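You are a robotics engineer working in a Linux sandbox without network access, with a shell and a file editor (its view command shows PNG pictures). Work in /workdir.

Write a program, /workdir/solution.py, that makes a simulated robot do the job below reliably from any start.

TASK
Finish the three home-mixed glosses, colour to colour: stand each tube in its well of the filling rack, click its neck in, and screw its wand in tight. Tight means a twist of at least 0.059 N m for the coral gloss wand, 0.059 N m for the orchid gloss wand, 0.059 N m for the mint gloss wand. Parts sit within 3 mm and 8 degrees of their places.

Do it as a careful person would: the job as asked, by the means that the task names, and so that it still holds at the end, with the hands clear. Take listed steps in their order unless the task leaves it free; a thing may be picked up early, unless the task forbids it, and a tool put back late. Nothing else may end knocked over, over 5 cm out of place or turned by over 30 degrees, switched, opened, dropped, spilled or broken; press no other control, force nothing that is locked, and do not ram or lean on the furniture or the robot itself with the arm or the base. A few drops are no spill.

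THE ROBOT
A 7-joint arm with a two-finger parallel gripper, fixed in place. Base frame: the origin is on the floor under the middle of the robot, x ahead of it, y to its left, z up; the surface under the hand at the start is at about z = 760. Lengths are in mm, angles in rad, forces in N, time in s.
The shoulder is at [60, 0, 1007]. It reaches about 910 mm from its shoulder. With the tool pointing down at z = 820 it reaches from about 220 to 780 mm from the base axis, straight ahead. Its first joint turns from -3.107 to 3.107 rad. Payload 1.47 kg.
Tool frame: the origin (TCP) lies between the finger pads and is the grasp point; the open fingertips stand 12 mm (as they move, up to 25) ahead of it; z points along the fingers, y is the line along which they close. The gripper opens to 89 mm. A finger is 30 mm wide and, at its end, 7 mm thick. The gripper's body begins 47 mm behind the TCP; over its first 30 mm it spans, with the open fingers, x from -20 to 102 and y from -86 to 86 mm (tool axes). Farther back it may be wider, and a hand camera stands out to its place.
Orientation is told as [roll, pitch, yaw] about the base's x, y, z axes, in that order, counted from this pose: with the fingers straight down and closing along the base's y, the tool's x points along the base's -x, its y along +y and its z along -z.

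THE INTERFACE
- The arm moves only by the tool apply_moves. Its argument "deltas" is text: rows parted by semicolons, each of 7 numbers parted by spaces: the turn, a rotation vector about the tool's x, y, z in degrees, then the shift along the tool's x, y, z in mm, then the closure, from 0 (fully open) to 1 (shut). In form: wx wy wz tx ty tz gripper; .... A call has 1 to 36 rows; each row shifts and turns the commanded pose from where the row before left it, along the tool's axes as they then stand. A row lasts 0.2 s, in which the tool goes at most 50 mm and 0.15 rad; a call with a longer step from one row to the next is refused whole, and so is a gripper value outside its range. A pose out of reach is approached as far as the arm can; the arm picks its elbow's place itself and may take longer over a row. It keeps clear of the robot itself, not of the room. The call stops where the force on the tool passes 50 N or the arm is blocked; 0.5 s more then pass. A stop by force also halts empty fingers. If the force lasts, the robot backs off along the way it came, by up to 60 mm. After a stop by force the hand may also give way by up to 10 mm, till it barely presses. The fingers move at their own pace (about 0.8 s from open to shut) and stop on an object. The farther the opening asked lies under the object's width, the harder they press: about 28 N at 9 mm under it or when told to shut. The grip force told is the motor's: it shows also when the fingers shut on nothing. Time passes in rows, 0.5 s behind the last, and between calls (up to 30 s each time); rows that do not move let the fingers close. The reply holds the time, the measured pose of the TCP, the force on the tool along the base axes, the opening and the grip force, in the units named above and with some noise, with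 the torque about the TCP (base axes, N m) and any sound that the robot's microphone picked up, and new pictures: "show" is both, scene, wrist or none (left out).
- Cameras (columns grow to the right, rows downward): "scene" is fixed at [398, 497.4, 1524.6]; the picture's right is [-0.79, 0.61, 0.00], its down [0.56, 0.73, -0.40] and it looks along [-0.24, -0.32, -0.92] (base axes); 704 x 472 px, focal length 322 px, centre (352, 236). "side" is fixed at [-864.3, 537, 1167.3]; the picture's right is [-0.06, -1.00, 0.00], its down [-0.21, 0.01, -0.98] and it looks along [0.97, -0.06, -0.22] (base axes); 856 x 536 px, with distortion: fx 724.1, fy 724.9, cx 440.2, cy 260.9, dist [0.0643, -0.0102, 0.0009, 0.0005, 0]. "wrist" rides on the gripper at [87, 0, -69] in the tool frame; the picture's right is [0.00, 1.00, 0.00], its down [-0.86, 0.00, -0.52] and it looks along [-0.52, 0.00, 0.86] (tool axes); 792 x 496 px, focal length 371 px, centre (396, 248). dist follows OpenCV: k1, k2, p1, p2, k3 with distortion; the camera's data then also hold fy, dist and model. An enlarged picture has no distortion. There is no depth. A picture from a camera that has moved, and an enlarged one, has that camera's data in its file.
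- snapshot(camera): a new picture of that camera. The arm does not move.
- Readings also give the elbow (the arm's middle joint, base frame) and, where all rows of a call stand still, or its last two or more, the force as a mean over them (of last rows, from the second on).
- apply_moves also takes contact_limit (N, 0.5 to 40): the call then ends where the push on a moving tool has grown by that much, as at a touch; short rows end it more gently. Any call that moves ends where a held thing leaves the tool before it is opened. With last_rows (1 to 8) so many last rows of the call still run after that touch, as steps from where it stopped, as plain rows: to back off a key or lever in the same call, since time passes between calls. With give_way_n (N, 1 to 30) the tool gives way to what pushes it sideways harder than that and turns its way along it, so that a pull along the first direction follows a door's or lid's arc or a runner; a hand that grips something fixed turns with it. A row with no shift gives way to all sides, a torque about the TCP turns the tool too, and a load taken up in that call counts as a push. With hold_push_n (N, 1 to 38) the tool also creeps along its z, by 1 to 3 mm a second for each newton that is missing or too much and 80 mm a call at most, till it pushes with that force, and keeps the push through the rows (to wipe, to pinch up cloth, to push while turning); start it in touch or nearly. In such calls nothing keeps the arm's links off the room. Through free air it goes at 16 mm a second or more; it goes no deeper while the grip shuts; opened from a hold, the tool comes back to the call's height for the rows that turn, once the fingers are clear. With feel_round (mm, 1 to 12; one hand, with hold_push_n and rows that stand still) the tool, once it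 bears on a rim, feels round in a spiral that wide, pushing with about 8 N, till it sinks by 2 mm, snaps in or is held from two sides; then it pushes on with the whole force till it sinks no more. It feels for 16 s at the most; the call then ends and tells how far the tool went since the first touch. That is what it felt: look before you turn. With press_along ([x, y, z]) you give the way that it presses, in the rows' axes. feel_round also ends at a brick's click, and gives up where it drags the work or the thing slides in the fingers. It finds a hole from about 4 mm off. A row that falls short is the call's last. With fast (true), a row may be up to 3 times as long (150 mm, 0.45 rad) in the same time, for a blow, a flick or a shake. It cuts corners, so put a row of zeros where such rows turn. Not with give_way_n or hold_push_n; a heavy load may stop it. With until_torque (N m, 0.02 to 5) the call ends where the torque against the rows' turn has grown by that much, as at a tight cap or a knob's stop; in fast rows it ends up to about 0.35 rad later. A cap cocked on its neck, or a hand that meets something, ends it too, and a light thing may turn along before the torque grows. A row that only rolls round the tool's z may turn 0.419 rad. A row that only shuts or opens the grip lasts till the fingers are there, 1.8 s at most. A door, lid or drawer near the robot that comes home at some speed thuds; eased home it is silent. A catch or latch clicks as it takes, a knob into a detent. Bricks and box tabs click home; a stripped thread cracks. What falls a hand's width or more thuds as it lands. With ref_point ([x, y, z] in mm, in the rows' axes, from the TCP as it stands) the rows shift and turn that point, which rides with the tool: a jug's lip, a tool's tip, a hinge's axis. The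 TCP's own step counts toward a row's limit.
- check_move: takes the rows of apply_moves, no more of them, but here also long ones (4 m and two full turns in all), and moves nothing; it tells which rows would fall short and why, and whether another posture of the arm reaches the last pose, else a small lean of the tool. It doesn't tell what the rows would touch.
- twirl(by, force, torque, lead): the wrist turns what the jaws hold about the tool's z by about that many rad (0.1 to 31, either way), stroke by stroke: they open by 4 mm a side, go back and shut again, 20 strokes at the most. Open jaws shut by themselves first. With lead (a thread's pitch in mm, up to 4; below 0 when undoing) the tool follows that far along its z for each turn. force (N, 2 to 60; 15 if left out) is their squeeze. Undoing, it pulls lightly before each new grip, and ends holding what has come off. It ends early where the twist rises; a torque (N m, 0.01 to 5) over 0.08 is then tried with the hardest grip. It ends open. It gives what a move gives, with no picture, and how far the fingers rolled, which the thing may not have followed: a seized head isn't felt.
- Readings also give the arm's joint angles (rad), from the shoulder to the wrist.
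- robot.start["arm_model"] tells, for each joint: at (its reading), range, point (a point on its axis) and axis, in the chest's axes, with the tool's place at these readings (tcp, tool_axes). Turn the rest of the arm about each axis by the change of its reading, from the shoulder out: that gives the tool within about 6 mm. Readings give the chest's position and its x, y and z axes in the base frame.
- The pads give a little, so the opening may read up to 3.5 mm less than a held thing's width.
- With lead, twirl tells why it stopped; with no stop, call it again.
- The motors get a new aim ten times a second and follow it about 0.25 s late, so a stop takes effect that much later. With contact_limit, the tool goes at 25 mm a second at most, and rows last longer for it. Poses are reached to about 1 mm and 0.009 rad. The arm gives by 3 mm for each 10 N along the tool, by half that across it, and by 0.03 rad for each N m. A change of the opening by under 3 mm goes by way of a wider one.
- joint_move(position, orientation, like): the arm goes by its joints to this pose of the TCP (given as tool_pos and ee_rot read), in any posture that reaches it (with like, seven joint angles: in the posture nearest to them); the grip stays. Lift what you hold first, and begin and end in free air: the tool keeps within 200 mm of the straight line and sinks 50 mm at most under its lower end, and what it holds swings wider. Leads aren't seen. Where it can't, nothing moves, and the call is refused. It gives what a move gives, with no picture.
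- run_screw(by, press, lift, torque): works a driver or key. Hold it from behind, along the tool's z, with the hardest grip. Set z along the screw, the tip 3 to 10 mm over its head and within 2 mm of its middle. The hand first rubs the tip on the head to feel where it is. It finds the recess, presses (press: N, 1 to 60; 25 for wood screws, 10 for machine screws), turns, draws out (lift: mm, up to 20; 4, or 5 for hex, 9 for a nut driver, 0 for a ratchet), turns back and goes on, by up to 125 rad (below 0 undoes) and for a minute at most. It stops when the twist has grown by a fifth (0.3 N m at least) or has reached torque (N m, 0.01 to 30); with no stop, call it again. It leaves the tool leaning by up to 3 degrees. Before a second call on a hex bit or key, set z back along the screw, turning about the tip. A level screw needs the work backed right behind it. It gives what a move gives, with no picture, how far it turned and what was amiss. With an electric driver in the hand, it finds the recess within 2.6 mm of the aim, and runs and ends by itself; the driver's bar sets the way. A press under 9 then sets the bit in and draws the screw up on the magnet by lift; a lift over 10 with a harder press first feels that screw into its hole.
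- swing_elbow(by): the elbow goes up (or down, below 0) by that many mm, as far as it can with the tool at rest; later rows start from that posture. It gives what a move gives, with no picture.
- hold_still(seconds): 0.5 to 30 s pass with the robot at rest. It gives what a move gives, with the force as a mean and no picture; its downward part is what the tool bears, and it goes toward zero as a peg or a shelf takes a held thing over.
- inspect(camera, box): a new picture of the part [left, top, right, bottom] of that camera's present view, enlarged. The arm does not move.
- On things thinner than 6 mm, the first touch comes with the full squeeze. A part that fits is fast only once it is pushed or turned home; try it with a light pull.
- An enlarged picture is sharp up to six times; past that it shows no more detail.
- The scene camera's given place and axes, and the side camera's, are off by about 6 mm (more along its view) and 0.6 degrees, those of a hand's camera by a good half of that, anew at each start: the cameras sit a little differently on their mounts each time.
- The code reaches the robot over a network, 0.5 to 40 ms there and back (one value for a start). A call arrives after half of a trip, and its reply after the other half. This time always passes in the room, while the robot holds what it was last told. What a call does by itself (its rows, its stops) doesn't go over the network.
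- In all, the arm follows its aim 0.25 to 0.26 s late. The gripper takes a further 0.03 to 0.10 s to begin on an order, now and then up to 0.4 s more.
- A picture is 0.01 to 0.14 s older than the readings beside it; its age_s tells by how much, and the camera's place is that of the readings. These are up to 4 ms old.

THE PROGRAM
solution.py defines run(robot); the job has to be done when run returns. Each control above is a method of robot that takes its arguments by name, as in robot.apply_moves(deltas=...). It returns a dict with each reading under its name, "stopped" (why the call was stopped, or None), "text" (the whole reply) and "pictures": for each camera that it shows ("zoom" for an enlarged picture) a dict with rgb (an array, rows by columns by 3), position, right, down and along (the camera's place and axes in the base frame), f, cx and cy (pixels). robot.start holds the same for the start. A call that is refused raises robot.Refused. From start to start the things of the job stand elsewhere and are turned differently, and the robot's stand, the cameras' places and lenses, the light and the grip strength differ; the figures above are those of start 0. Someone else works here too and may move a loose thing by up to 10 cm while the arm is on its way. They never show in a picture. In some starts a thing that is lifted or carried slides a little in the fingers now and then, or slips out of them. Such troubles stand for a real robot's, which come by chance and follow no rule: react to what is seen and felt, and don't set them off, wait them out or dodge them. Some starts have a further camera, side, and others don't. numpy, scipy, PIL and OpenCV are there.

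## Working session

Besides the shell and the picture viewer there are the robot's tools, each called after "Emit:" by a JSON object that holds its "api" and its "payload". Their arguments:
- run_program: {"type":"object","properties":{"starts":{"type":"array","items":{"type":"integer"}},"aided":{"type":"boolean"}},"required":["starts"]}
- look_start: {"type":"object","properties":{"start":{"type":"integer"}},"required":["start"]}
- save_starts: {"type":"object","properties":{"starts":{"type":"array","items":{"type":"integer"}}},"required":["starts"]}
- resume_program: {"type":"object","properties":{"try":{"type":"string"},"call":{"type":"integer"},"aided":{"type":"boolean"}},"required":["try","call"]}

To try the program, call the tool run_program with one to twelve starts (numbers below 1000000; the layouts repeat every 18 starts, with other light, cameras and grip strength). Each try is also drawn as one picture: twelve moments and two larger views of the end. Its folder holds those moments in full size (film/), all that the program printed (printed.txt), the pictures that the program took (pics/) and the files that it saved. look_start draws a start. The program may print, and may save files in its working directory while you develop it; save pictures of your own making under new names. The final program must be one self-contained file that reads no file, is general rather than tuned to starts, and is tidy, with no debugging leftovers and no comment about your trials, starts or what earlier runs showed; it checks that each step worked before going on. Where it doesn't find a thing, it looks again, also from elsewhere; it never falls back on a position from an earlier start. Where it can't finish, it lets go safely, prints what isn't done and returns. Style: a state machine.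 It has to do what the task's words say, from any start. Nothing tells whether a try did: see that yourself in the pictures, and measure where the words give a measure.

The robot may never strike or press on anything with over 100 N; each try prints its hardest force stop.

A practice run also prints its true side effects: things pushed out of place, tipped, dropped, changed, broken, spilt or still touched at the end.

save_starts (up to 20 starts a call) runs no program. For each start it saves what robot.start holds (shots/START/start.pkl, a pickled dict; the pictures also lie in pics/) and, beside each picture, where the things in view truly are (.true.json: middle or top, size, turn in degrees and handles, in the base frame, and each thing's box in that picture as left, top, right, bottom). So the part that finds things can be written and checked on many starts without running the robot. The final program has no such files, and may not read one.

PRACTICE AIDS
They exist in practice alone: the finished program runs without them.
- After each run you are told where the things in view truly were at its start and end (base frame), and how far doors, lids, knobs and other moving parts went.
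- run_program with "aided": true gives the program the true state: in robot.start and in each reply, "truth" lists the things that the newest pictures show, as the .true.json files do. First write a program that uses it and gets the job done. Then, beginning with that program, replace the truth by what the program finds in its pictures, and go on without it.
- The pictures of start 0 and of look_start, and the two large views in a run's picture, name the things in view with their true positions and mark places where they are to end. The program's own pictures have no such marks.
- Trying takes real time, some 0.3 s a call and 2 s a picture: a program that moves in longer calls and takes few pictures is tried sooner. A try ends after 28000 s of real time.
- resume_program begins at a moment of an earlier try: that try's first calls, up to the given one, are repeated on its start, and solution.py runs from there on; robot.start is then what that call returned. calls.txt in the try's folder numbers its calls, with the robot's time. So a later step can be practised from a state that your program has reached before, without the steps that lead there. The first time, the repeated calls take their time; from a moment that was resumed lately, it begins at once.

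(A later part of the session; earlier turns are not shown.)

```bash
cd /workdir && wc -l dev/p_*.py && cat dev/p_head.py dev/p_arm.py
```

```text
  228 dev/p_arm.py
   46 dev/p_head.py
  437 dev/p_job.py
  234 dev/p_plan.py
  144 dev/p_solid.py
   68 dev/p_stray.py
   98 dev/p_things.py
  180 dev/p_view.py
 1435 total
"""Finish three lip glosses: tube into its well, neck clicked in, wand screwed tight.

Lengths are in mm, angles in rad, forces in N. Places are in the base frame unless noted.
"""
import itertools
from dataclasses import dataclass
from enum import Enum, auto
from typing import NamedTuple

import cv2
import numpy as np
from scipy.optimize import least_squares
from scipy.spatial.transform import Rotation

UP = np.array([0.0, 0.0, 1.0])
DEG = np.pi / 180

# The middle and half width of each colour's hue, in degrees.
HUES = {"coral": (10.0, 8.0), "orchid": (285.0, 20.0), "mint": (152.0, 25.0)}


class Setback(Exception):
    """A step did not work out; the state machine looks again and retries."""


def turn(axis, angle):
    return Rotation.from_euler(axis, angle).as_matrix()


def wrap(angle, period=2 * np.pi):
    return (angle + period / 2) % period - period / 2


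def at_height(point, z):
    return np.array([point[0], point[1], z], float)


def ring(radius, count):
    angles = np.arange(count) * 2 * np.pi / count
    return radius * np.c_[np.cos(angles), np.sin(angles), np.zeros(count)]


def lattice(xs, ys, zs, spacing):
    """Points that fill a box, given by its extent along each axis."""
    marks = [np.linspace(low, high, int(np.ceil((high - low) / spacing)) + 1) for low, high in (xs, ys, zs)]
    return np.array(list(itertools.product(*marks)))


# ---------------------------------------------------------------- The robot

TOOL_DOWN = np.diag([-1.0, 1.0, -1.0])
CAMERA_PLACE = np.array([86.65, 0.0, -69.3])
CAMERA_AXES = Rotation.from_euler("zy", [90, -31.13], degrees=True).as_matrix()
FINGER_REACH, FULL_OPENING, OPEN_WIDTH = 24.5, 89.0, 38.0

# The room that the hand takes up, in the tool frame, between OPEN_WIDTH and its grip on a part.
HALF_HAND = np.vstack([
    lattice((-15, 15), (11, 26), (-19, FINGER_REACH), 8),  # pad
    lattice((-8, 8), (26, 33), (-19, 16), 8),              # back of the finger
    lattice((-15, 15), (11, 39), (-47, -19), 15),          # knuckle
    lattice((-7, 7), (39, 72), (-70, -36), 15),            # outer link
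    lattice((-27, 27), (0, 53), (-100, -47), 18),          # palm
    lattice((-42, 42), (0, 54), (-250, -100), 22),         # wrist
    lattice((-60, -35), (0, 18), (-126, -85), 18),         # housing on the back
    lattice((75, 112), (0, 15), (-103, -64), 15)])         # camera
HAND = np.vstack([HALF_HAND, HALF_HAND * [1, -1, 1]])


def tool_axes(yaw, lean=0.0):
    """Fingers down, turned by yaw, then leant about the closing line, towards the camera's side."""
    return turn("z", yaw) @ TOOL_DOWN @ turn("y", lean)


class Stance(NamedTuple):
    """A pose of the tool with its closing line level."""
    place: np.ndarray
    yaw: float
    lean: float

    @property
    def axes(self):
        return tool_axes(self.yaw, self.lean)

    def raised(self, by):
        return self._replace(place=self.place + by * UP)

    def towards(self, other, share):
        return Stance(*(mine + share * (theirs - mine) for mine, theirs in zip(self, other)))

    def steps_to(self, other, step, swing=0.12):
        """Evenly spaced stances up to the other one, at most step and swing apart."""
        count = 1 + int(max(np.linalg.norm(other.place - self.place) / step,
                            np.hypot(other.yaw - self.yaw, other.lean - self.lean) / swing))
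        return [self.towards(other, k / count) for k in range(1, count + 1)]


class Arm:
    """Moves the tool between stances and tracks the commanded pose."""

    SHOULDER = np.array([60.0, 0.0, 1007.0])
    WRIST_BACK, WRIST_OFFSET, LONGEST_STRETCH = 247.0, 76.0, 630.0

    def __init__(self, robot):
        self.robot = robot
        self.reading = robot.start
        self.closure = 0.0
        self.sounds = ""
        self.adopt_measured_pose()

    @property
    def stance(self):
        return Stance(self.place, self.yaw, self.lean)

    @property
    def measured_place(self):
        return np.array(self.reading["tool_pos"], float)

    @property
    def measured_axes(self):
        return turn("xyz", self.reading["ee_rot"]) @ TOOL_DOWN

    @property
    def holds_a_part(self):
        return self.closure == 1.0 and 18 < self.reading["opening"] < 25

    @property
    def contorted(self):
        joints = self.reading["joint angles"]
        return abs(joints[2]) > 0.6 or abs(joints[4]) > 2.0 or joints[5] < 0

    def adopt_measured_pose(self):
        self.place, self.axes = self.measured_place, self.measured_axes
        joints = self.reading["joint angles"]
        winding = joints[0] + joints[2] * np.cos(joints[1]) - joints[6] - np.pi
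        self.yaw = winding + wrap(np.arctan2(-self.axes[0, 1], self.axes[1, 1]) - winding)
        self.lean = np.arctan2(self.axes[2, 0], -self.axes[2, 2])

    def blend_in_measured_pose(self, share=0.35):
        self.place = self.place + share * (self.measured_place - self.place)
        error = Rotation.from_matrix(self.axes.T @ self.measured_axes).as_rotvec()
        self.axes = self.axes @ Rotation.from_rotvec(share * error).as_matrix()

    def bearing(self, point):
        return np.arctan2(point[1] - self.SHOULDER[1], point[0] - self.SHOULDER[0])

    def easy_yaw(self, point, yaw=None, period=2 * np.pi):
        """The yaw (or its equivalent) that keeps the last joint nearest to its middle."""
        middle = self.bearing(point) - np.pi
        return middle if yaw is None else middle + wrap(yaw - middle, period)

    def reaches(self, stance):
        """A quick estimate: within reach, and clear of the wrist's limits and of its straight posture."""
        along = stance.axes[:, 2]
        wrist = stance.place - self.WRIST_BACK * along - self.SHOULDER
        axial = wrist @ along
        radial = np.linalg.norm(wrist - axial * along) - self.WRIST_OFFSET
        outward, sideways, _ = along @ turn("z", self.bearing(stance.place))
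        return (175 < np.hypot(axial, radial) < self.LONGEST_STRETCH and outward < max(0.45, 0.8 * abs(sideways))
                and abs(stance.yaw - self.easy_yaw(stance.place)) < 135 * DEG)

    def rows_through(self, stances):
        """The rows that lead through these stances."""
        rows, place, axes = [], self.place, self.axes
        for stance in stances:
            spin = Rotation.from_matrix(axes.T @ stance.axes).as_rotvec(degrees=True)
            rows.append([*spin, *(axes.T @ (stance.place - place)), self.closure])
            place, axes = stance.place, stance.axes
        return rows

    @staticmethod
    def as_text(rows):
        return "; ".join(" ".join(f"{value:.4f}" for value in row) for row in rows)

    def can_follow(self, route):
        """Asks the robot whether it can go through these stances."""
        stances = [s for a, b in zip([self.stance] + route, route) for s in a.steps_to(b, 1000, 2.0)]
        return "fall short" not in self.robot.check_move(deltas=self.as_text(self.rows_through(stances)))["text"]

    def send(self, rows, **options):
        """Runs the rows; True if all of them ran."""
        for first in range(0, len(rows), 36):
            self.reading = self.robot.apply_moves(deltas=self.as_text(rows[first:first + 36]), **options)
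            self.sounds += str(self.reading.get("heard") or "")
            if self.reading["stopped"] or "out of reach" in self.reading["text"]:
                return False
        return True

    def still_rows(self, count):
        return [[0.0] * 6 + [self.closure]] * count

    def move(self, place, yaw=None, lean=None, step=40.0, settle=1, **options):
        """A straight move; True if it went all the way."""
        start = self.stance
        end = Stance(np.array(place, float), self.yaw if yaw is None else yaw, self.lean if lean is None else lean)
        squaring = int(Rotation.from_matrix(self.axes.T @ start.axes).magnitude() > 0.025)
        rows = self.rows_through([start] * squaring + start.steps_to(end, step))
        guarded = "contact_limit" in options
        if self.send(rows + self.still_rows(0 if guarded else settle), **options):
            (self.place, self.yaw, self.lean), self.axes = end, end.axes
            if settle and np.linalg.norm(self.reading["ft_force"]) < 2:
                self.blend_in_measured_pose()
            return True
        if guarded and "changed by as much" in str(self.reading["stopped"]):
            line = (end.place - start.place) / np.linalg.norm(end.place - start.place)
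            self.place = self.place + line * ((self.measured_place - self.place) @ line)
        else:
            self.adopt_measured_pose()
        return False

    def go(self, place, yaw=None, lean=None, **options):
        """A move through free air, which has to arrive."""
        if not self.move(place, yaw, lean, **options):
            raise Setback(f"the move stopped short ({self.reading['stopped'] or 'out of reach'})")

    def follow(self, route, step=40.0):
        for stance in route:
            self.go(*stance, step=step, settle=2 if stance is route[-1] else 0)

    def straighten(self, height):
        """Goes by the joints to the plain posture with the elbow up, from and to free air at this height."""
        bearing = self.bearing(self.place)
        place = at_height(self.SHOULDER + 480 * turn("z", bearing)[:, 0], height)
        self.move(at_height(self.place, max(self.place[2], height - 60)), settle=0)
        self.move(place, settle=0)
        self.reading = self.robot.joint_move(position=place.tolist(), orientation=[0, 0, float(wrap(bearing - np.pi))],
                                             like=[float(bearing), 0.1, 0, 1.8, 0, 1.2, 0])
        self.adopt_measured_pose()

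    def set_opening(self, width):
        self.closure = float(np.clip(1 - width / FULL_OPENING, 0, 1))
        self.send(self.still_rows(1))

    def press(self, force, seconds=2.0):
        """Pushes straight down with this force, giving way to the sides."""
        down = [round(float(value), 4) for value in self.axes.T @ -UP]
        self.send(self.still_rows(round(seconds / 0.2)), hold_push_n=force, press_along=down, give_way_n=1)
        self.adopt_measured_pose()

    def twirl(self, **options):
        self.reading = self.robot.twirl(**options)
        self.adopt_measured_pose()

    def mean_twist(self, readings=8):
        return np.mean([self.robot.hold_still(seconds=0.5)["moment"][2] for _ in range(readings)])


class Eye:
    """Takes pictures with the hand camera."""

    OVERHEAD_LEAN, AIM_SLOPE = 22.6 * DEG, -0.15

    def __init__(self, robot, arm):
        self.robot, self.arm = robot, arm
        self.mount = np.zeros(6)
        self.frame = robot.start["pictures"]["wrist"]

    def look(self, point=None, radius=None):
        """A picture of the whole view, or an enlarged one of all within radius of a point."""
        self.arm.reading = self.robot.hold_still(seconds=0.5)
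        if radius is None:
            picture = self.robot.snapshot(camera="wrist")["pictures"]["wrist"]
        else:
            whole = View(self.frame, self.arm.measured_place, self.arm.measured_axes, self.mount)
            limits = np.array(whole.rgb.shape[1::-1])
            half = limits / 2 * min(1.0, 2 * radius * whole.scale_at(point) / limits[1])
            middle = np.clip(whole.project(point), half, limits - half)
            box = [int(value) for value in (*(middle - half), *(middle + half))]
            picture = self.robot.inspect(camera="wrist", box=box)["pictures"]["zoom"]
        return View(picture, self.arm.measured_place, self.arm.measured_axes, self.mount)

    def vantage(self, point, yaw, lean, distance):
        """The stance from which the point is seen at this distance, clear of the fingers."""
        ray = CAMERA_AXES @ np.array([0, self.AIM_SLOPE, 1]) / np.hypot(self.AIM_SLOPE, 1)
        return Stance(point - tool_axes(yaw, lean) @ (CAMERA_PLACE + self.mount[:3] + distance * ray), yaw, lean)
```

```bash
cd /workdir && cat dev/p_view.py dev/p_solid.py dev/p_stray.py
```

```text
# ---------------------------------------------------------------- Seeing upright things

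class View:
    """A picture of the hand camera; mount is the camera's shift and turn from its nominal seat."""

    def __init__(self, picture, tool_place, tool_axes, mount):
        self.rgb = picture["rgb"].astype(np.float32)
        self.focal = picture["f"]
        self.middle = np.array([picture["cx"], picture["cy"]]) - 0.5
        self.tool_place, self.tool_axes = tool_place, tool_axes
        self.remount(mount)
        hue = cv2.cvtColor(self.rgb / 255, cv2.COLOR_RGB2HSV)[..., 0]
        chroma = self.rgb.max(axis=2) - self.rgb.min(axis=2)
        self.channels = {colour: chroma * np.clip(2 - np.abs(wrap(hue - middle, 360)) / half, 0, 1)
                         for colour, (middle, half) in HUES.items()}
        self.channels["tint"] = np.max(list(self.channels.values()), axis=0)
        self.channels["light"] = self.rgb[..., 1].copy()
        self.channels["white"] = self.rgb.min(axis=2)

    def remount(self, mount):
        self.place = self.tool_place + self.tool_axes @ (CAMERA_PLACE + mount[:3])
        self.axes = self.tool_axes @ CAMERA_AXES @ Rotation.from_rotvec(mount[3:]).as_matrix()

    def scale_at(self, point):
        return self.focal / np.linalg.norm(point - self.place)

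    def project(self, points):
        seen = (points - self.place) @ self.axes
        return seen[..., :2] / np.maximum(seen[..., 2:], 1.0) * self.focal + self.middle

    def rays(self, pixels):
        slopes = (pixels - self.middle) / self.focal
        return np.concatenate([slopes, np.ones_like(slopes[..., :1])], axis=-1) @ self.axes.T

    def on_plane(self, pixels, z):
        rays = self.rays(pixels)
        return self.place + rays * ((z - self.place[2]) / rays[..., 2])[..., None]

    def read(self, channel, points):
        """The channel's values at a two-dimensional array of points; NaN outside the picture."""
        return lookup(self.channels[channel], self.project(points))


def lookup(image, pixels, extend=False):
    border = cv2.BORDER_REPLICATE if extend else cv2.BORDER_CONSTANT
    return cv2.remap(image, pixels.astype(np.float32), None, cv2.INTER_LINEAR, None, border, [np.nan] * 4)


def contrast(inner, outer):
    """From -1 to 1: how clearly the inner value exceeds the outer one."""
    return np.nan_to_num(np.clip((inner - outer) / (0.3 * (inner + outer) + 8), -1, 1))


@dataclass
class Pose:
    """Something upright: the middle of its top, and its turn about the vertical."""
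    top: np.ndarray
    yaw: float

    def at(self, local):
        return self.top + np.asarray(local, float) @ turn("z", self.yaw).T

    def local(self, points):
        return (points - self.top) @ turn("z", self.yaw)


@dataclass
class Outline:
    """A level edge of a thing, across which a channel falls in the direction of the normals."""
    channel: str
    points: np.ndarray
    normals: np.ndarray

    @classmethod
    def rectangle(cls, channel, middle, length, width, count=8, sign=1):
        points, normals = [], []
        for along, across, run, half in ((0, 1, length, width / 2), (1, 0, width, length / 2)):
            for side, share in itertools.product((-1, 1), np.linspace(-0.38, 0.38, count)):
                points.append(middle + np.eye(3)[along] * share * run + np.eye(3)[across] * side * half)
                normals.append(np.eye(3)[across] * side * sign)
        return cls(channel, np.array(points), np.array(normals))

    @classmethod
    def circle(cls, channel, middle, diameter, count=32):
        return cls(channel, middle + ring(diameter / 2, count), ring(1, count))


def scan(view, outlines, guess, radius, swing, cell=2.5, turn_step=3 * DEG):
    """Tries all places within radius and turns within swing of the guess; gives the best and its score."""
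    half = int(radius / cell)
    rim = int(max(np.linalg.norm(o.points[:, :2], axis=1).max() for o in outlines) / cell) + 3
    steps = np.arange(-half - rim, half + rim + 1) * cell
    grid = np.stack(np.meshgrid(steps, steps, [0.0], indexing="ij"), axis=-1)[:, :, 0] + guess.top
    maps = [1.7 * np.log(13 + lookup(view.channels[o.channel], view.project(grid + UP * o.points[0, 2]), True))
            for o in outlines]
    size, best, most = 2 * half + 1, guess, -1.0
    for yaw in guess.yaw + turn_step * np.arange(-round(swing / turn_step), round(swing / turn_step) + 1):
        total, spin = np.zeros((size, size), np.float32), turn("z", yaw)[:2].T
        for outline, image in zip(outlines, maps):
            inner, outer = (np.rint((outline.points + side * 1.3 * cell * outline.normals)[::2] @ spin / cell)
                            .astype(int) + rim for side in (-1, 1))
            for (i, j), (k, m) in zip(inner, outer):
                total += np.clip(image[i:i + size, j:j + size] - image[k:k + size, m:m + size], -1, 1)
        total /= sum(len(o.points[::2]) for o in outlines)
        if total.max() > most:
            i, j = np.unravel_index(total.argmax(), total.shape)
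            best, most = Pose(grid[i + rim, j + rim], yaw), float(total.max())
    return best, most


@dataclass
class Trace:
    """The pixels at which a view shows the edges of some outlines."""
    view: View
    pixels: np.ndarray
    points: np.ndarray
    normals: np.ndarray
    share: float

    @classmethod
    def follow(cls, view, outlines, pose, reach):
        offsets, found = np.linspace(-reach, reach, 61), []
        for outline in outlines:
            across = pose.at(outline.points[:, None] + offsets[:, None] * outline.normals[:, None])
            values = cv2.GaussianBlur(view.read(outline.channel, across), (0, 0), 2.5, sigmaY=0.01)
            fall = np.nan_to_num(-np.gradient(values, axis=1))
            rows, peak = np.arange(len(fall)), fall[:, 1:-1].argmax(axis=1) + 1
            before, top, after = (fall[rows, peak + k] for k in (-1, 0, 1))
            fine = np.clip((after - before) / (2 * (2 * top - before - after) + 1e-6), -1, 1)
            edge = outline.points + (offsets[peak] + fine * reach / 30)[:, None] * outline.normals
            clear = contrast(values[rows, np.maximum(peak - 15, 0)], values[rows, np.minimum(peak + 15, 60)]) > 0.3
            found.append((view.project(pose.at(edge))[clear], outline.points[clear], outline.normals[clear]))
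        pixels, points, normals = (np.concatenate(column) for column in zip(*found))
        return cls(view, pixels, points, normals, len(pixels) / sum(len(o.points) for o in outlines))

    def misses(self, pose):
        seen = pose.local(self.view.on_plane(self.pixels, pose.top[2] + self.points[:, 2]))
        return ((seen - self.points) * self.normals).sum(axis=1)

    def agreement(self, pose, tolerance=0.7):
        return self.share * np.mean(np.abs(self.misses(pose)) < tolerance) if self.share else 0.0


def fit(view, outlines, pose, reaches=(3.0, 2.0, 1.5)):
    """Refines a pose on the outlines' edges; gives it with the share of the edges that agree."""
    for reach in reaches:
        trace = Trace.follow(view, outlines, pose, reach)
        if trace.share < 0.2:
            return pose, 0.0

        def moved(x, start=pose):
            return Pose(start.top + [x[0], x[1], 0], start.yaw + x[2] / 50)

        pose = moved(least_squares(lambda x: np.r_[trace.misses(moved(x)), 0.02 * x], np.zeros(3),
                                   loss="soft_l1", f_scale=0.2, max_nfev=25).x)
    return pose, trace.agreement(pose)


def calibrate(views, outlines, pose):
    """The camera's mounting error and the pose with which all views of one thing agree best."""
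    traces = []
    for view in views:
        rough = scan(view, outlines, pose, 20, 3 * DEG, cell=1.5, turn_step=DEG)[0]
        traces.append(Trace.follow(view, outlines, fit(view, outlines, rough)[0], 2.0))

    def apply(x):
        for view in views:
            view.remount(np.r_[x[:3], x[3:6] / 300])
        return Pose(pose.top + x[6:9], pose.yaw + x[9] / 100)

    def misses(x):
        trial = apply(x)
        return np.concatenate([trace.misses(trial) - x[10] for trace in traces] + [0.01 * x])

    x = least_squares(misses, np.zeros(11), method="lm", max_nfev=200).x
    x = least_squares(misses, x, loss="soft_l1", f_scale=0.15, max_nfev=30).x
    pose = apply(x)
    return np.r_[x[:3], x[3:6] / 300], pose, min(trace.agreement(pose) for trace in traces)


# ---------------------------------------------------------------- Seeing parts in any posture

@dataclass
class Prism:
    """A piece of a part: a square with rounded corners about the part's axis, between two heights."""
    width: float
    corner: float
    top: float
    bottom: float
    opaque: bool = True

    def contains(self, points, margin=0.0):
        beyond = np.maximum(np.abs(points[..., :2]) - self.width / 2 + self.corner, 0)
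        return ((np.linalg.norm(beyond, axis=-1) < self.corner + margin)
                & (points[..., 2] < self.top + margin) & (points[..., 2] > self.bottom - margin))

    def section(self):
        """The corners of the cross-section, and the sides that follow them."""
        angles = (np.arange(4)[:, None] * 90 + np.linspace(0.1, 89.9, 9)).ravel() * DEG
        outward = np.c_[np.cos(angles), np.sin(angles), np.zeros(len(angles))]
        corners = np.sign(outward) * (self.width / 2 - self.corner) + outward * self.corner
        return corners, np.roll(corners, -1, axis=0) - corners

    def rim(self, spacing):
        """Evenly spaced points round the cross-section, and its direction at each."""
        corners, sides = self.section()
        lengths = np.linalg.norm(sides, axis=1)
        marks = np.arange(spacing / 2, lengths.sum(), spacing)
        side = np.searchsorted(lengths.cumsum(), marks)
        runs = sides[side] / lengths[side, None]
        return corners[side] + runs * (marks - lengths.cumsum()[side] + lengths[side])[:, None], runs

    def surface(self, spacing=4.0):
        """Points on the surface, counted from the prism's middle, and their normals times their areas."""
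        around, runs = self.rim(spacing)
        length = self.top - self.bottom
        levels = int(length / spacing) + 1
        points = [around + ((k + 0.5) / levels - 0.5) * length * UP for k in range(levels)]
        normals = [np.cross(runs, UP) * spacing * length / levels] * levels
        for end, share in itertools.product((-1, 1), (0.5, 0.87)):
            points.append(around * share + end * length / 2 * UP)
            normals.append(np.tile(end * UP * spacing * self.width / 8, (len(around), 1)))
        return np.vstack(points), np.vstack(normals)

    def edges(self, eye, spacing):
        """Points on the edges that an eye sees, and the edges' directions."""
        (corners, sides), (around, runs) = self.section(), self.rim(spacing)
        points, directions = [], []
        for z, open_to_eye in {self.top: eye[2] > self.top, self.bottom: eye[2] < self.bottom}.items():
            seen = ((np.cross(runs, UP) * (eye - around)).sum(axis=1) > 0) | open_to_eye | (self.top == self.bottom)
            points.append(around[seen] + z * UP)
            directions.append(runs[seen])
        facing = (np.cross(sides, UP) * (eye - corners)).sum(axis=1) > 0
        for corner in corners[facing != np.roll(facing, 1)]:
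            points.append(corner + np.arange(self.bottom + spacing / 2, self.top, spacing)[:, None] * UP)
            directions.append(np.tile(UP, (len(points[-1]), 1)))
        return np.vstack(points), np.vstack(directions)


@dataclass
class Placement:
    """A part in any posture: the middle of its top, and its axes (z runs from its foot to its top)."""
    top: np.ndarray
    axes: np.ndarray

    @classmethod
    def upright(cls, pose):
        return cls(pose.top, turn("z", pose.yaw))

    @property
    def pose(self):
        return Pose(self.top, np.arctan2(self.axes[1, 0], self.axes[0, 0]))

    @property
    def tilt(self):
        return np.arccos(np.clip(self.axes[2, 2], -1, 1))

    def at(self, local):
        return self.top + np.asarray(local, float) @ self.axes.T

    def local(self, points):
        return (points - self.top) @ self.axes

    def carried(self, place, axes):
        """This placement, given in a frame, as it is when that frame stands at place with these axes."""
        return Placement(place + axes @ self.top, axes @ self.axes)

    def seen_from(self, place, axes):
        return Placement((self.top - place) @ axes, axes.T @ self.axes)


def visible_edges(prisms, eye, spacing=2.5):
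    points, directions = map(np.vstack, zip(*(prism.edges(eye, spacing) for prism in prisms)))
    toward = (eye - points) / np.linalg.norm(eye - points, axis=1, keepdims=True)
    sight = points[:, None] + np.arange(1.0, 40.0, 1.5)[:, None] * toward[:, None]
    hidden = np.any([prism.contains(sight, -0.3).any(axis=1) for prism in prisms if prism.opaque], axis=0)
    return points[~hidden], directions[~hidden]


def edge_tensor(view, blur):
    """Per pixel, the products xx, xy and yy of the colour gradients, per width of the blur."""
    image = cv2.GaussianBlur(np.log(view.rgb + 25), (0, 0), blur)
    across, down = (cv2.Sobel(image, cv2.CV_32F, *order, scale=blur / 8) for order in ((1, 0), (0, 1)))
    return np.dstack([(a * b).sum(axis=2) for a, b in ((across, across), (across, down), (down, down))])


def edge_scores(view, tensor, prisms, guess, tops, axes):
    """For each placement (tops, axes) near the guess: how well its edges lie on edges of the picture."""
    points, directions = visible_edges(prisms, guess.local(view.place))
    world = tops[:, None] + points @ axes.transpose(0, 2, 1)
    pixels = view.project(world)
    run = view.project(world + directions @ axes.transpose(0, 2, 1)) - pixels
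    x, y = np.moveaxis(run / (np.linalg.norm(run, axis=2, keepdims=True) + 1e-6), 2, 0)
    xx, xy, yy = np.moveaxis(np.nan_to_num(lookup(tensor, pixels)), 2, 0)
    crossing = np.sqrt(np.maximum(xx * y * y - 2 * xy * x * y + yy * x * x, 0))
    running = np.sqrt(np.maximum(xx * x * x + 2 * xy * x * y + yy * y * y, 0))
    return ((crossing - running) / (crossing + running + 0.06)).mean(axis=1)


def settle(views, prisms, guess, pivot, spread, blurs=(0.8, 0.4, 0.2), draws=4000):
    """The placement near the guess that best fits the views' edges, with its score.

    spread holds the expected shifts along, and turns about, the part's axes; it turns about pivot.
    """
    generator, spread = np.random.default_rng(0), np.array(spread, float)

    def placements(steps):
        axes = guess.axes @ Rotation.from_rotvec(steps[:, 3:] * spread[3:]).as_matrix()
        return guess.at(pivot + steps[:, :3] * spread[:3]) - axes @ pivot, axes

    steps, best = generator.normal(size=(draws, 6)), guess
    for blur in blurs:
        tensors = [edge_tensor(v, max(0.8, blur * v.scale_at(guess.top))) for v in views]
        for _ in range(4):
            tops, axes = placements(steps)
            scores = np.mean([edge_scores(v, t, prisms, best, tops, axes) for v, t in zip(views, tensors)], axis=0)
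            order = np.argsort(0.002 * (steps ** 2).sum(axis=1) - scores)[:40]
            best, score, elite = Placement(tops[order[0]], axes[order[0]]), scores[order[0]], steps[order]
            first, second, third = generator.integers(len(elite), size=(3, 600))
            mixed = elite[first // 2] + generator.uniform(0.2, 0.8, (600, 1)) * (elite[second] - elite[third])
            steps = np.vstack([elite, mixed + generator.normal(size=mixed.shape) * 0.08 * blur])
    return best, float(score)


def colour_map(view, colour, known):
    """From -1 to 1 per pixel: how surely it shows this colour. Known things (sets of points) count for nothing."""
    values = view.channels[colour]
    ground = np.median(values)
    image = np.clip(4 * (values - ground) / max(np.percentile(values, 99.8) - ground, 50) - 1.3, -1, 1)
    covered = np.zeros(image.shape, np.uint8)
    for points in known:
        cv2.fillConvexPoly(covered, cv2.convexHull(np.rint(view.project(points)).astype(np.int32)), 1)
    return np.where(covered, np.minimum(image, 0), image).astype(np.float32)


def without_gaps(image, size):
    return cv2.morphologyEx(image, cv2.MORPH_CLOSE, np.ones((int(size) | 1,) * 2))


def patches(view, colour, known, near):
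    """The middles of the patches of a colour that could be a part, at the height of near, the nearest first."""
    scale = view.scale_at(near)
    shown = without_gaps(colour_map(view, colour, known), 6 * scale) > 0.2
    shown = cv2.morphologyEx(shown.astype(np.uint8), cv2.MORPH_OPEN, np.ones((int(4 * scale) | 1,) * 2))
    _, _, stats, middles = cv2.connectedComponentsWithStats(shown)
    areas = stats[1:, cv2.CC_STAT_AREA] / scale ** 2
    points = view.on_plane(middles[1:][(60 < areas) & (areas < 2000)], near[2])
    return sorted(points, key=lambda point: np.linalg.norm(point - near))


def cover(views, maps, prism, middles, axes):
    """For each placement of a prism about its middle: how much colour its outline holds."""
    points, normals = prism.surface()
    world, outward = middles[:, None] + points @ axes.transpose(0, 2, 1), normals @ axes.transpose(0, 2, 1)
    total = 0.0
    for view, image in zip(views, maps):
        toward = (view.place - middles) / np.linalg.norm(view.place - middles, axis=1, keepdims=True)
        areas = np.maximum((outward * toward[:, None]).sum(axis=2), 0)
        total = total + (areas * np.nan_to_num(lookup(image, view.project(world)))).sum(axis=1)
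    return total


def fill_colour(views, maps, prism, span, tilt):
    """The middle, along a span, and the axes with which a prism best fills the colour; tilt may be None."""
    generator, draws = np.random.default_rng(0), 4000
    middles = np.linspace(*span, draws) + 4 * generator.normal(size=(draws, 3))
    free = np.array([1, 1, 1] if tilt is None else [1, 0, 0])
    angles = generator.uniform(0, 2 * np.pi, (draws, 3)) * free + [0, tilt or 0, 0]
    for scale in np.geomspace(1, 0.05, 10):
        elite = np.argsort(-cover(views, maps, prism, middles, turn("ZYZ", angles)))[:40].repeat(20)
        steps = generator.normal(size=(len(elite), 6)) * scale * (np.arange(len(elite)) % 20 > 0)[:, None]
        middles, angles = middles[elite] + 4 * steps[:, :3], angles[elite] + 0.35 * free * steps[:, 3:]
    return middles[0], turn("ZYZ", angles[0])


def find_placement(views, kind, colour, known, span):
    """The placement of a part that lies anyhow near a span (two points), and how well its edges fit."""
    maps = [without_gaps(colour_map(view, colour, known), 10 * view.scale_at(span[0])) for view in views]
    spread = np.array([2.0, 2.0, 3.0, 0.07, 0.07, 0.0 if kind.is_round else 0.12])

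    def either_end(middle, axes, pivot, share, blurs):
        return [settle(views, kind.prisms, Placement(middle - ends @ pivot, ends), pivot, share * spread, blurs, 2500)
                for ends in (axes, axes @ turn("x", np.pi))]

    fits = []
    for tilt in (*kind.rests, None):
        middle, axes = fill_colour(views, maps, kind.body, span, tilt)
        fits += either_end(middle, axes, (kind.body.top + kind.body.bottom) / 2 * UP, 1.0, (1.2, 0.6, 0.3))
    best, _ = max(fits, key=lambda found: found[1])
    return max(either_end(best.at(kind.middle), best.axes, kind.middle, 0.15, (0.5, 0.3)), key=lambda found: found[1])
```

```bash
cd /workdir && cat dev/p_things.py dev/p_plan.py
```

```text
# ---------------------------------------------------------------- The things

@dataclass(eq=False)
class Fixture:
    name: str
    size: tuple
    outlines: list


@dataclass(eq=False)
class Kind:
    """What the parts of one kind have in common."""
    name: str
    fixture: Fixture  # holds the parts at first
    homes: list       # the middles of their tops there
    length: float
    sink: float       # how far the foot goes into the mouth that takes it
    slack: float      # how far short of that it may be let go
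    waist: tuple      # from and to which depth under its top it is gripped
    rests: tuple      # tilts at which it can lie on a level surface, either end first
    prisms: list      # its pieces, the coloured one first

    @property
    def body(self):
        return self.prisms[0]

    @property
    def is_round(self):
        return self.body.corner == self.body.width / 2

    @property
    def middle(self):
        return -self.length / 2 * UP

    @property
    def hull(self):
        return lattice((-11, 11), (-11, 11), (-self.length, 0), 22)

    def outlines(self, colour):
        """The coloured face, as seen from above."""
        if self.is_round:
            return [Outline.circle(colour, self.body.top * UP, self.body.width)]
        return [Outline.rectangle(colour, self.body.top * UP, self.body.width, self.body.width)]


BOX_CORNERS = np.array(list(itertools.product((-0.5, 0.5), (-0.5, 0.5), (-1.0, 0.0))))
SLOTS = (-1, 0, 1)
LABELS = [np.array([62.0 * k, -20.0, 0.0]) for k in SLOTS]
WELLS = [np.array([62.0 * k, 9.0, 0.0]) for k in SLOTS]
TUBE_HOMES = [np.array([56.0 * k, 28.0, 48.0]) for k in SLOTS]
NECK_HOMES = [np.array([56.0 * k, -28.0, 20.0]) for k in SLOTS]
WAND_HOMES = [np.array([56.0 * k, 0.0, 38.0]) for k in SLOTS]
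LABEL_OUTLINES = [Outline.rectangle("tint", label, 52, 22) for label in LABELS]

RACK = Fixture("rack", (200, 70, 34), LABEL_OUTLINES + [
    Outline.rectangle("light", well, 24, 24, count=2, sign=-1) for well in WELLS])
BOARD = Fixture("tube board", (170, 105, 16), [Outline.rectangle("light", np.zeros(3), 170, 105, count=16)] + [
    Outline.rectangle("tint", home - 9 * UP, 22, 22, count=2) for home in NECK_HOMES])
BLOCK = Fixture("wand block", (170, 60, 62), [Outline.rectangle("light", np.zeros(3), 170, 60, count=16)] + [
    Outline.circle("tint", home, 21, count=12) for home in WAND_HOMES])

TUBE = Kind("tube", BOARD, TUBE_HOMES, 58, 26, 12, (0, 22), (0, 90 * DEG), [
    Prism(15, 1.7, -14.2, -55.2), Prism(21.65, 1.7, -0.3, -58, False), Prism(17.4, 0.5, 0, 0, False)])
NECK = Kind("neck", BOARD, NECK_HOMES, 28, 8, 4, (9.2, 17.8), (0, 90 * DEG, 113 * DEG), [
    Prism(22, 2.3, -9.2, -19.9), Prism(12.4, 6.2, -0.2, -9.3), Prism(10.3, 5.15, -0.2, -0.2, False),
    Prism(14.4, 0.5, -20, -28)])
WAND = Kind("wand", BLOCK, WAND_HOMES, 90, 55, 2, (0, 25), (0, 90 * DEG), [
    Prism(20.6, 10.3, -0.4, -38.8), Prism(3.5, 1.75, -38.8, -88)])
KINDS = (TUBE, NECK, WAND)

THREAD_LEAD, THREAD_TRAVEL = 2.0, 5.0
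TIGHT_TWIST = 0.059


@dataclass(eq=False)
class Part:
    kind: Kind
    colour: str
    home: np.ndarray
    placement: Placement  # as last known
    holder: Fixture       # None while it is in the hand or astray
    handled: bool = False
    done: bool = False
    setbacks: int = 0

    def __str__(self):
        return f"the {self.colour} {self.kind.name}"


def colours_at(view, points):
    """Which of the three points shows which colour: a dict from the colour to the point's index."""
    steps = np.arange(-6.0, 7.0, 2.0)
    patches = np.array(points)[:, None] + np.array(list(itertools.product(steps, steps, [0.0])))
    amounts = np.array([np.nan_to_num(view.read(colour, patches)).mean(axis=1) for colour in HUES])
    order = max(itertools.permutations(range(3)), key=lambda o: amounts[range(3), o].sum())
    return dict(zip(HUES, order))


class Relief:
    """The heights of things (sets of points) on the ground, each widened by a margin."""

    CELL, CELLS = 2.0, 1200

    def __init__(self, ground, things, margin):
        heights = np.full((self.CELLS, self.CELLS), ground, np.float32)
        for points in sorted(things, key=lambda thing: thing[:, 2].max()):
            cv2.fillConvexPoly(heights, cv2.convexHull(self.cells(points)), max(ground, points[:, 2].max()))
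        size = 2 * round(margin / self.CELL) + 1
        self.heights = cv2.dilate(heights, cv2.getStructuringElement(cv2.MORPH_ELLIPSE, (size, size)))

    def cells(self, points):
        return np.clip(np.rint(points[:, :2] / self.CELL) + self.CELLS // 2, 0, self.CELLS - 1).astype(np.int32)

    def clearance(self, stance, shape=HAND):
        """How far a shape, given in the tool frame, could sink from this stance."""
        points = stance.place + shape @ stance.axes.T
        columns, rows = self.cells(points).T
        return (points[:, 2] - self.heights[rows, columns]).min()

    def route(self, start, end, shape=HAND, gap=12.0):
        """Stances that lead up, across and down; a strong lean is taken or given up on the spot."""
        level = [start, *(s._replace(lean=np.clip(s.lean, -15 * DEG, 25 * DEG)) for s in (start, end)), end]
        height = gap + max(s.place[2] - self.clearance(s, shape)
                           for a, b in zip(level, level[1:]) for s in [a, *a.steps_to(b, 10)])
        stances = [start] + [s.raised(max(0.0, height - s.place[2])) for s in level] + [end]
        return [b for a, b in zip(stances, stances[1:])
                if np.linalg.norm(np.hstack(b) - np.hstack(a)) > 1e-6] or [end]


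class Scene:
    """What is known of the table."""

    CLUTTER = 30.0  # height allowed for the other things that lie about

    def __init__(self):
        self.table = 760.0
        self.poses = {}   # of the fixtures
        self.slots = {}   # colour -> its place on the rack
        self.parts = []

    def put(self, fixture, pose):
        """Notes a fixture's pose; what it holds goes along."""
        for part in self.parts:
            if part.holder is fixture:
                old, new = Placement.upright(self.poses[fixture]), Placement.upright(pose)
                part.placement = part.placement.seen_from(old.top, old.axes).carried(new.top, new.axes)
        self.poses[fixture] = pose

    def home(self, part):
        pose = self.poses[part.kind.fixture]
        return Pose(pose.at(part.home), pose.yaw)

    def seat(self, part):
        """The part's pose once it is set into its well, or into the part before it."""
        rack = self.poses[RACK]
        mouth = Pose(rack.at(WELLS[self.slots[part.colour]]), rack.yaw)
        for other in self.parts:
            if other.colour == part.colour and other.done:
                mouth = other.placement.pose
        return Pose(mouth.top + (part.kind.length - part.kind.sink) * UP, mouth.yaw)

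    def free_spots(self):
        """Points on the table in front of the rack."""
        return self.poses[RACK].at([[along, -ahead, -RACK.size[2]] for ahead in (105, 85) for along in (0, 70, -70)])

    def things(self, without=None):
        return ([pose.at(BOX_CORNERS * fixture.size) for fixture, pose in self.poses.items()]
                + [part.placement.at(part.kind.hull) for part in self.parts if part is not without])

    def skyline(self, without=None):
        return Relief(self.table + self.CLUTTER, self.things(without), 8)

    def lookalikes(self, part):
        """The other things of the job that have the part's colour."""
        label = LABELS[self.slots[part.colour]]
        things = [self.poses[RACK].at(label + lattice((-29, 29), (-16, 14), (0, 0), 60)),
                  self.poses[RACK].at(label + lattice((-29, 29), (-16, -14), (-RACK.size[2], 0), 60))]
        for other in self.parts:
            if other.colour == part.colour and other is not part:
                things.append(other.placement.at(lattice((-13, 13), (-13, 13), (other.kind.body.bottom - 2, 0), 60)))
        return things


# ---------------------------------------------------------------- Planning a grip and a delivery

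class Grip(NamedTuple):
    stance: Stance
    held: Placement  # of the part, in the tool frame


class Goal(NamedTuple):
    """Where a part's middle is to be, the tool's yaw there, and the part's tilt about the closing line."""
    middle: np.ndarray
    yaw: float
    tilt: float = 0.0
    is_seat: bool = False

    def placement(self, kind):
        axes = turn("z", self.yaw) @ turn("y", self.tilt)
        return Placement(self.middle - axes @ kind.middle, axes)

    def stance(self, kind, held):
        lean = wrap(upright_lean(held.axes) + self.tilt)
        return Stance(self.middle - tool_axes(self.yaw, lean) @ held.at(kind.middle), self.yaw, lean)

    def approach(self, kind, held):
        return self.stance(kind, held).raised(12 + kind.sink * self.is_seat)


def upright_lean(axes):
    """The lean at which a part with these axes in the tool frame stands upright."""
    return np.arctan2(axes[0, 2], -axes[2, 2])


def squared_up(placement, pivot):
    """A placement in the tool frame, once the pads have centred and aligned the part."""
    axes = tool_axes(0, upright_lean(placement.axes)).T
    return Placement(placement.at(pivot) * [1, 0, 1] - axes @ pivot, axes)


class Planner:
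    """Finds a grip on a part and a goal for it, both within reach and clear of all else."""

    LEANS = np.arange(-36, 61, 6) * DEG
    SHIFTS = lattice((-14, 14), (0, 0), (-6, 16), 2)
    HOVER = 35.0

    def __init__(self, arm, scene, part):
        self.arm, self.scene, self.part, self.kind = arm, scene, part, part.kind
        self.relief = Relief(scene.table, scene.things(part), 2)
        self.skyline, self.skyline_with_part = scene.skyline(part), scene.skyline()

    def admits(self, stance):
        return (self.LEANS[0] - 3 * DEG < stance.lean < self.LEANS[-1] + 3 * DEG and self.arm.reaches(stance)
                and self.relief.clearance(stance) > 1.2)

    def grip_yaws(self, placement):
        lines = sorted(placement.axes.T[:2], key=lambda line: abs(line[2]))
        if self.kind.is_round and abs(placement.axes[2, 2]) < 0.98:
            lines = [np.cross(placement.axes[:, 2], UP)]
        lines = lines[:1] + [line for line in lines[1:] if abs(line[2]) < 0.25]
        return [self.arm.easy_yaw(placement.top, np.arctan2(-line[0], line[1]) + half)
                for line in lines for half in (0, np.pi)]

    def grips(self, placement):
        """The grips in which the pads get enough of the part's waist, the plainest first."""
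        upper, lower = self.kind.waist
        half = 4 if self.kind.is_round else 10
        waist, pivot = lattice((-half, half), (0, 0), (-lower, -upper), 1.5), -(upper + lower) / 2 * UP
        plain, options = (FINGER_REACH - (lower - upper) / 2) * UP, []
        for yaw, lean in itertools.product(self.grip_yaws(placement), self.LEANS):
            axes = tool_axes(yaw, lean)
            place = placement.at(pivot) - axes @ plain
            held = squared_up(placement.seen_from(place, axes), pivot)
            touched = held.at(waist) + self.SHIFTS[:, None]
            shares = ((np.abs(touched[..., 0]) < 15.1) & (touched[..., 2] < FINGER_REACH + 0.1)).mean(axis=1)
            strain = abs(lean) + 0.3 * abs(yaw - self.arm.easy_yaw(place))
            for shift, share in zip(self.SHIFTS, shares):
                if share > 0.35 and held.at(self.kind.hull)[:, 2].min() + shift[2] > -40:
                    grip = Grip(Stance(place - axes @ shift, yaw, lean), Placement(held.top + shift, held.axes))
                    options.append((strain - 2 * share + np.linalg.norm(shift) / 30, grip))
        return (grip for _, grip in sorted(options, key=lambda option: option[0]) if self.admits(grip.stance))

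    def yaws_at(self, point, yaw, step):
        easy = self.arm.easy_yaw(point)
        return sorted((self.arm.easy_yaw(point, yaw + k) for k in np.arange(0, 2 * np.pi - 0.01, step)),
                      key=lambda option: abs(option - easy))

    def seat_goals(self):
        seat = self.scene.seat(self.part)
        return [Goal(seat.at(self.kind.middle), yaw, is_seat=True)
                for yaw in self.yaws_at(seat.top, seat.yaw, (15 if self.kind.is_round else 90) * DEG)]

    def standing_goals(self):
        return [Goal(spot - self.kind.middle, yaw) for spot in self.scene.free_spots()
                for yaw in self.yaws_at(spot, self.scene.poses[RACK].yaw, 30 * DEG)]

    def lying_goals(self):
        return [Goal(spot + 11 * UP, self.arm.easy_yaw(spot) + swing * DEG, tilt * DEG)
                for spot in self.scene.free_spots() for swing in (90, -90, 65, -65) for tilt in (90, -90)]

    def upright_goals(self):
        """Where a part that lies is stood up: a wand cannot stand on the table."""
        return self.seat_goals() if self.kind is WAND else self.standing_goals()

    def pairs(self, grips, goals):
        for grip in grips:
            leans = {tilt: wrap(upright_lean(grip.held.axes) + tilt) for tilt in {goal.tilt for goal in goals}}
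            for goal in goals:
                if abs(leans[goal.tilt]) < 65 * DEG and self.admits(goal.stance(self.kind, grip.held)):
                    yield grip, goal

    def way_to_grip(self, grip):
        return self.skyline_with_part.route(self.arm.stance, grip.stance.raised(self.HOVER))

    def way_to_goal(self, grip, goal):
        shape = np.vstack([HAND, grip.held.at(self.kind.hull)])
        return self.skyline.route(grip.stance, goal.approach(self.kind, grip.held), shape)

    def choose(self, grips, goals, in_hand=False):
        """The first grip and goal to which the arm finds its way, or None."""
        tried = set()
        for grip, goal in self.pairs(grips, goals):
            key = (grip.stance.yaw, grip.stance.lean, goal.yaw, goal.tilt, *goal.middle)
            if key not in tried and len(tried) < 200:
                tried.add(key)
                route = [] if in_hand else self.way_to_grip(grip) + [grip.stance]
                route += self.way_to_goal(grip, goal) + [goal.stance(self.kind, grip.held)]
                if all(map(self.arm.reaches, route)) and self.arm.can_follow(route):
                    return grip, goal
        return None

    def from_the_table(self):
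        """Straight to the seat if the part stands; else it is stood up, if need be after being laid anew."""
        placement = self.part.placement
        if placement.tilt < DEG:
            plan = self.choose(self.grips(placement), self.seat_goals())
            if plan:
                return plan
        grips = list(self.grips(placement))
        plan = self.choose(grips, self.upright_goals())
        for goal in self.lying_goals():
            if not plan and any(self.pairs(grips, [goal])):
                if any(self.pairs(self.grips(goal.placement(self.kind)), self.upright_goals())):
                    plan = self.choose(grips, [goal])
        return plan

    def from_the_hand(self, held, may_seat):
        goals = self.seat_goals() * may_seat + self.standing_goals() * (self.kind is not WAND) + self.lying_goals()
        return self.choose([Grip(self.arm.stance, held)], goals, in_hand=True)
```

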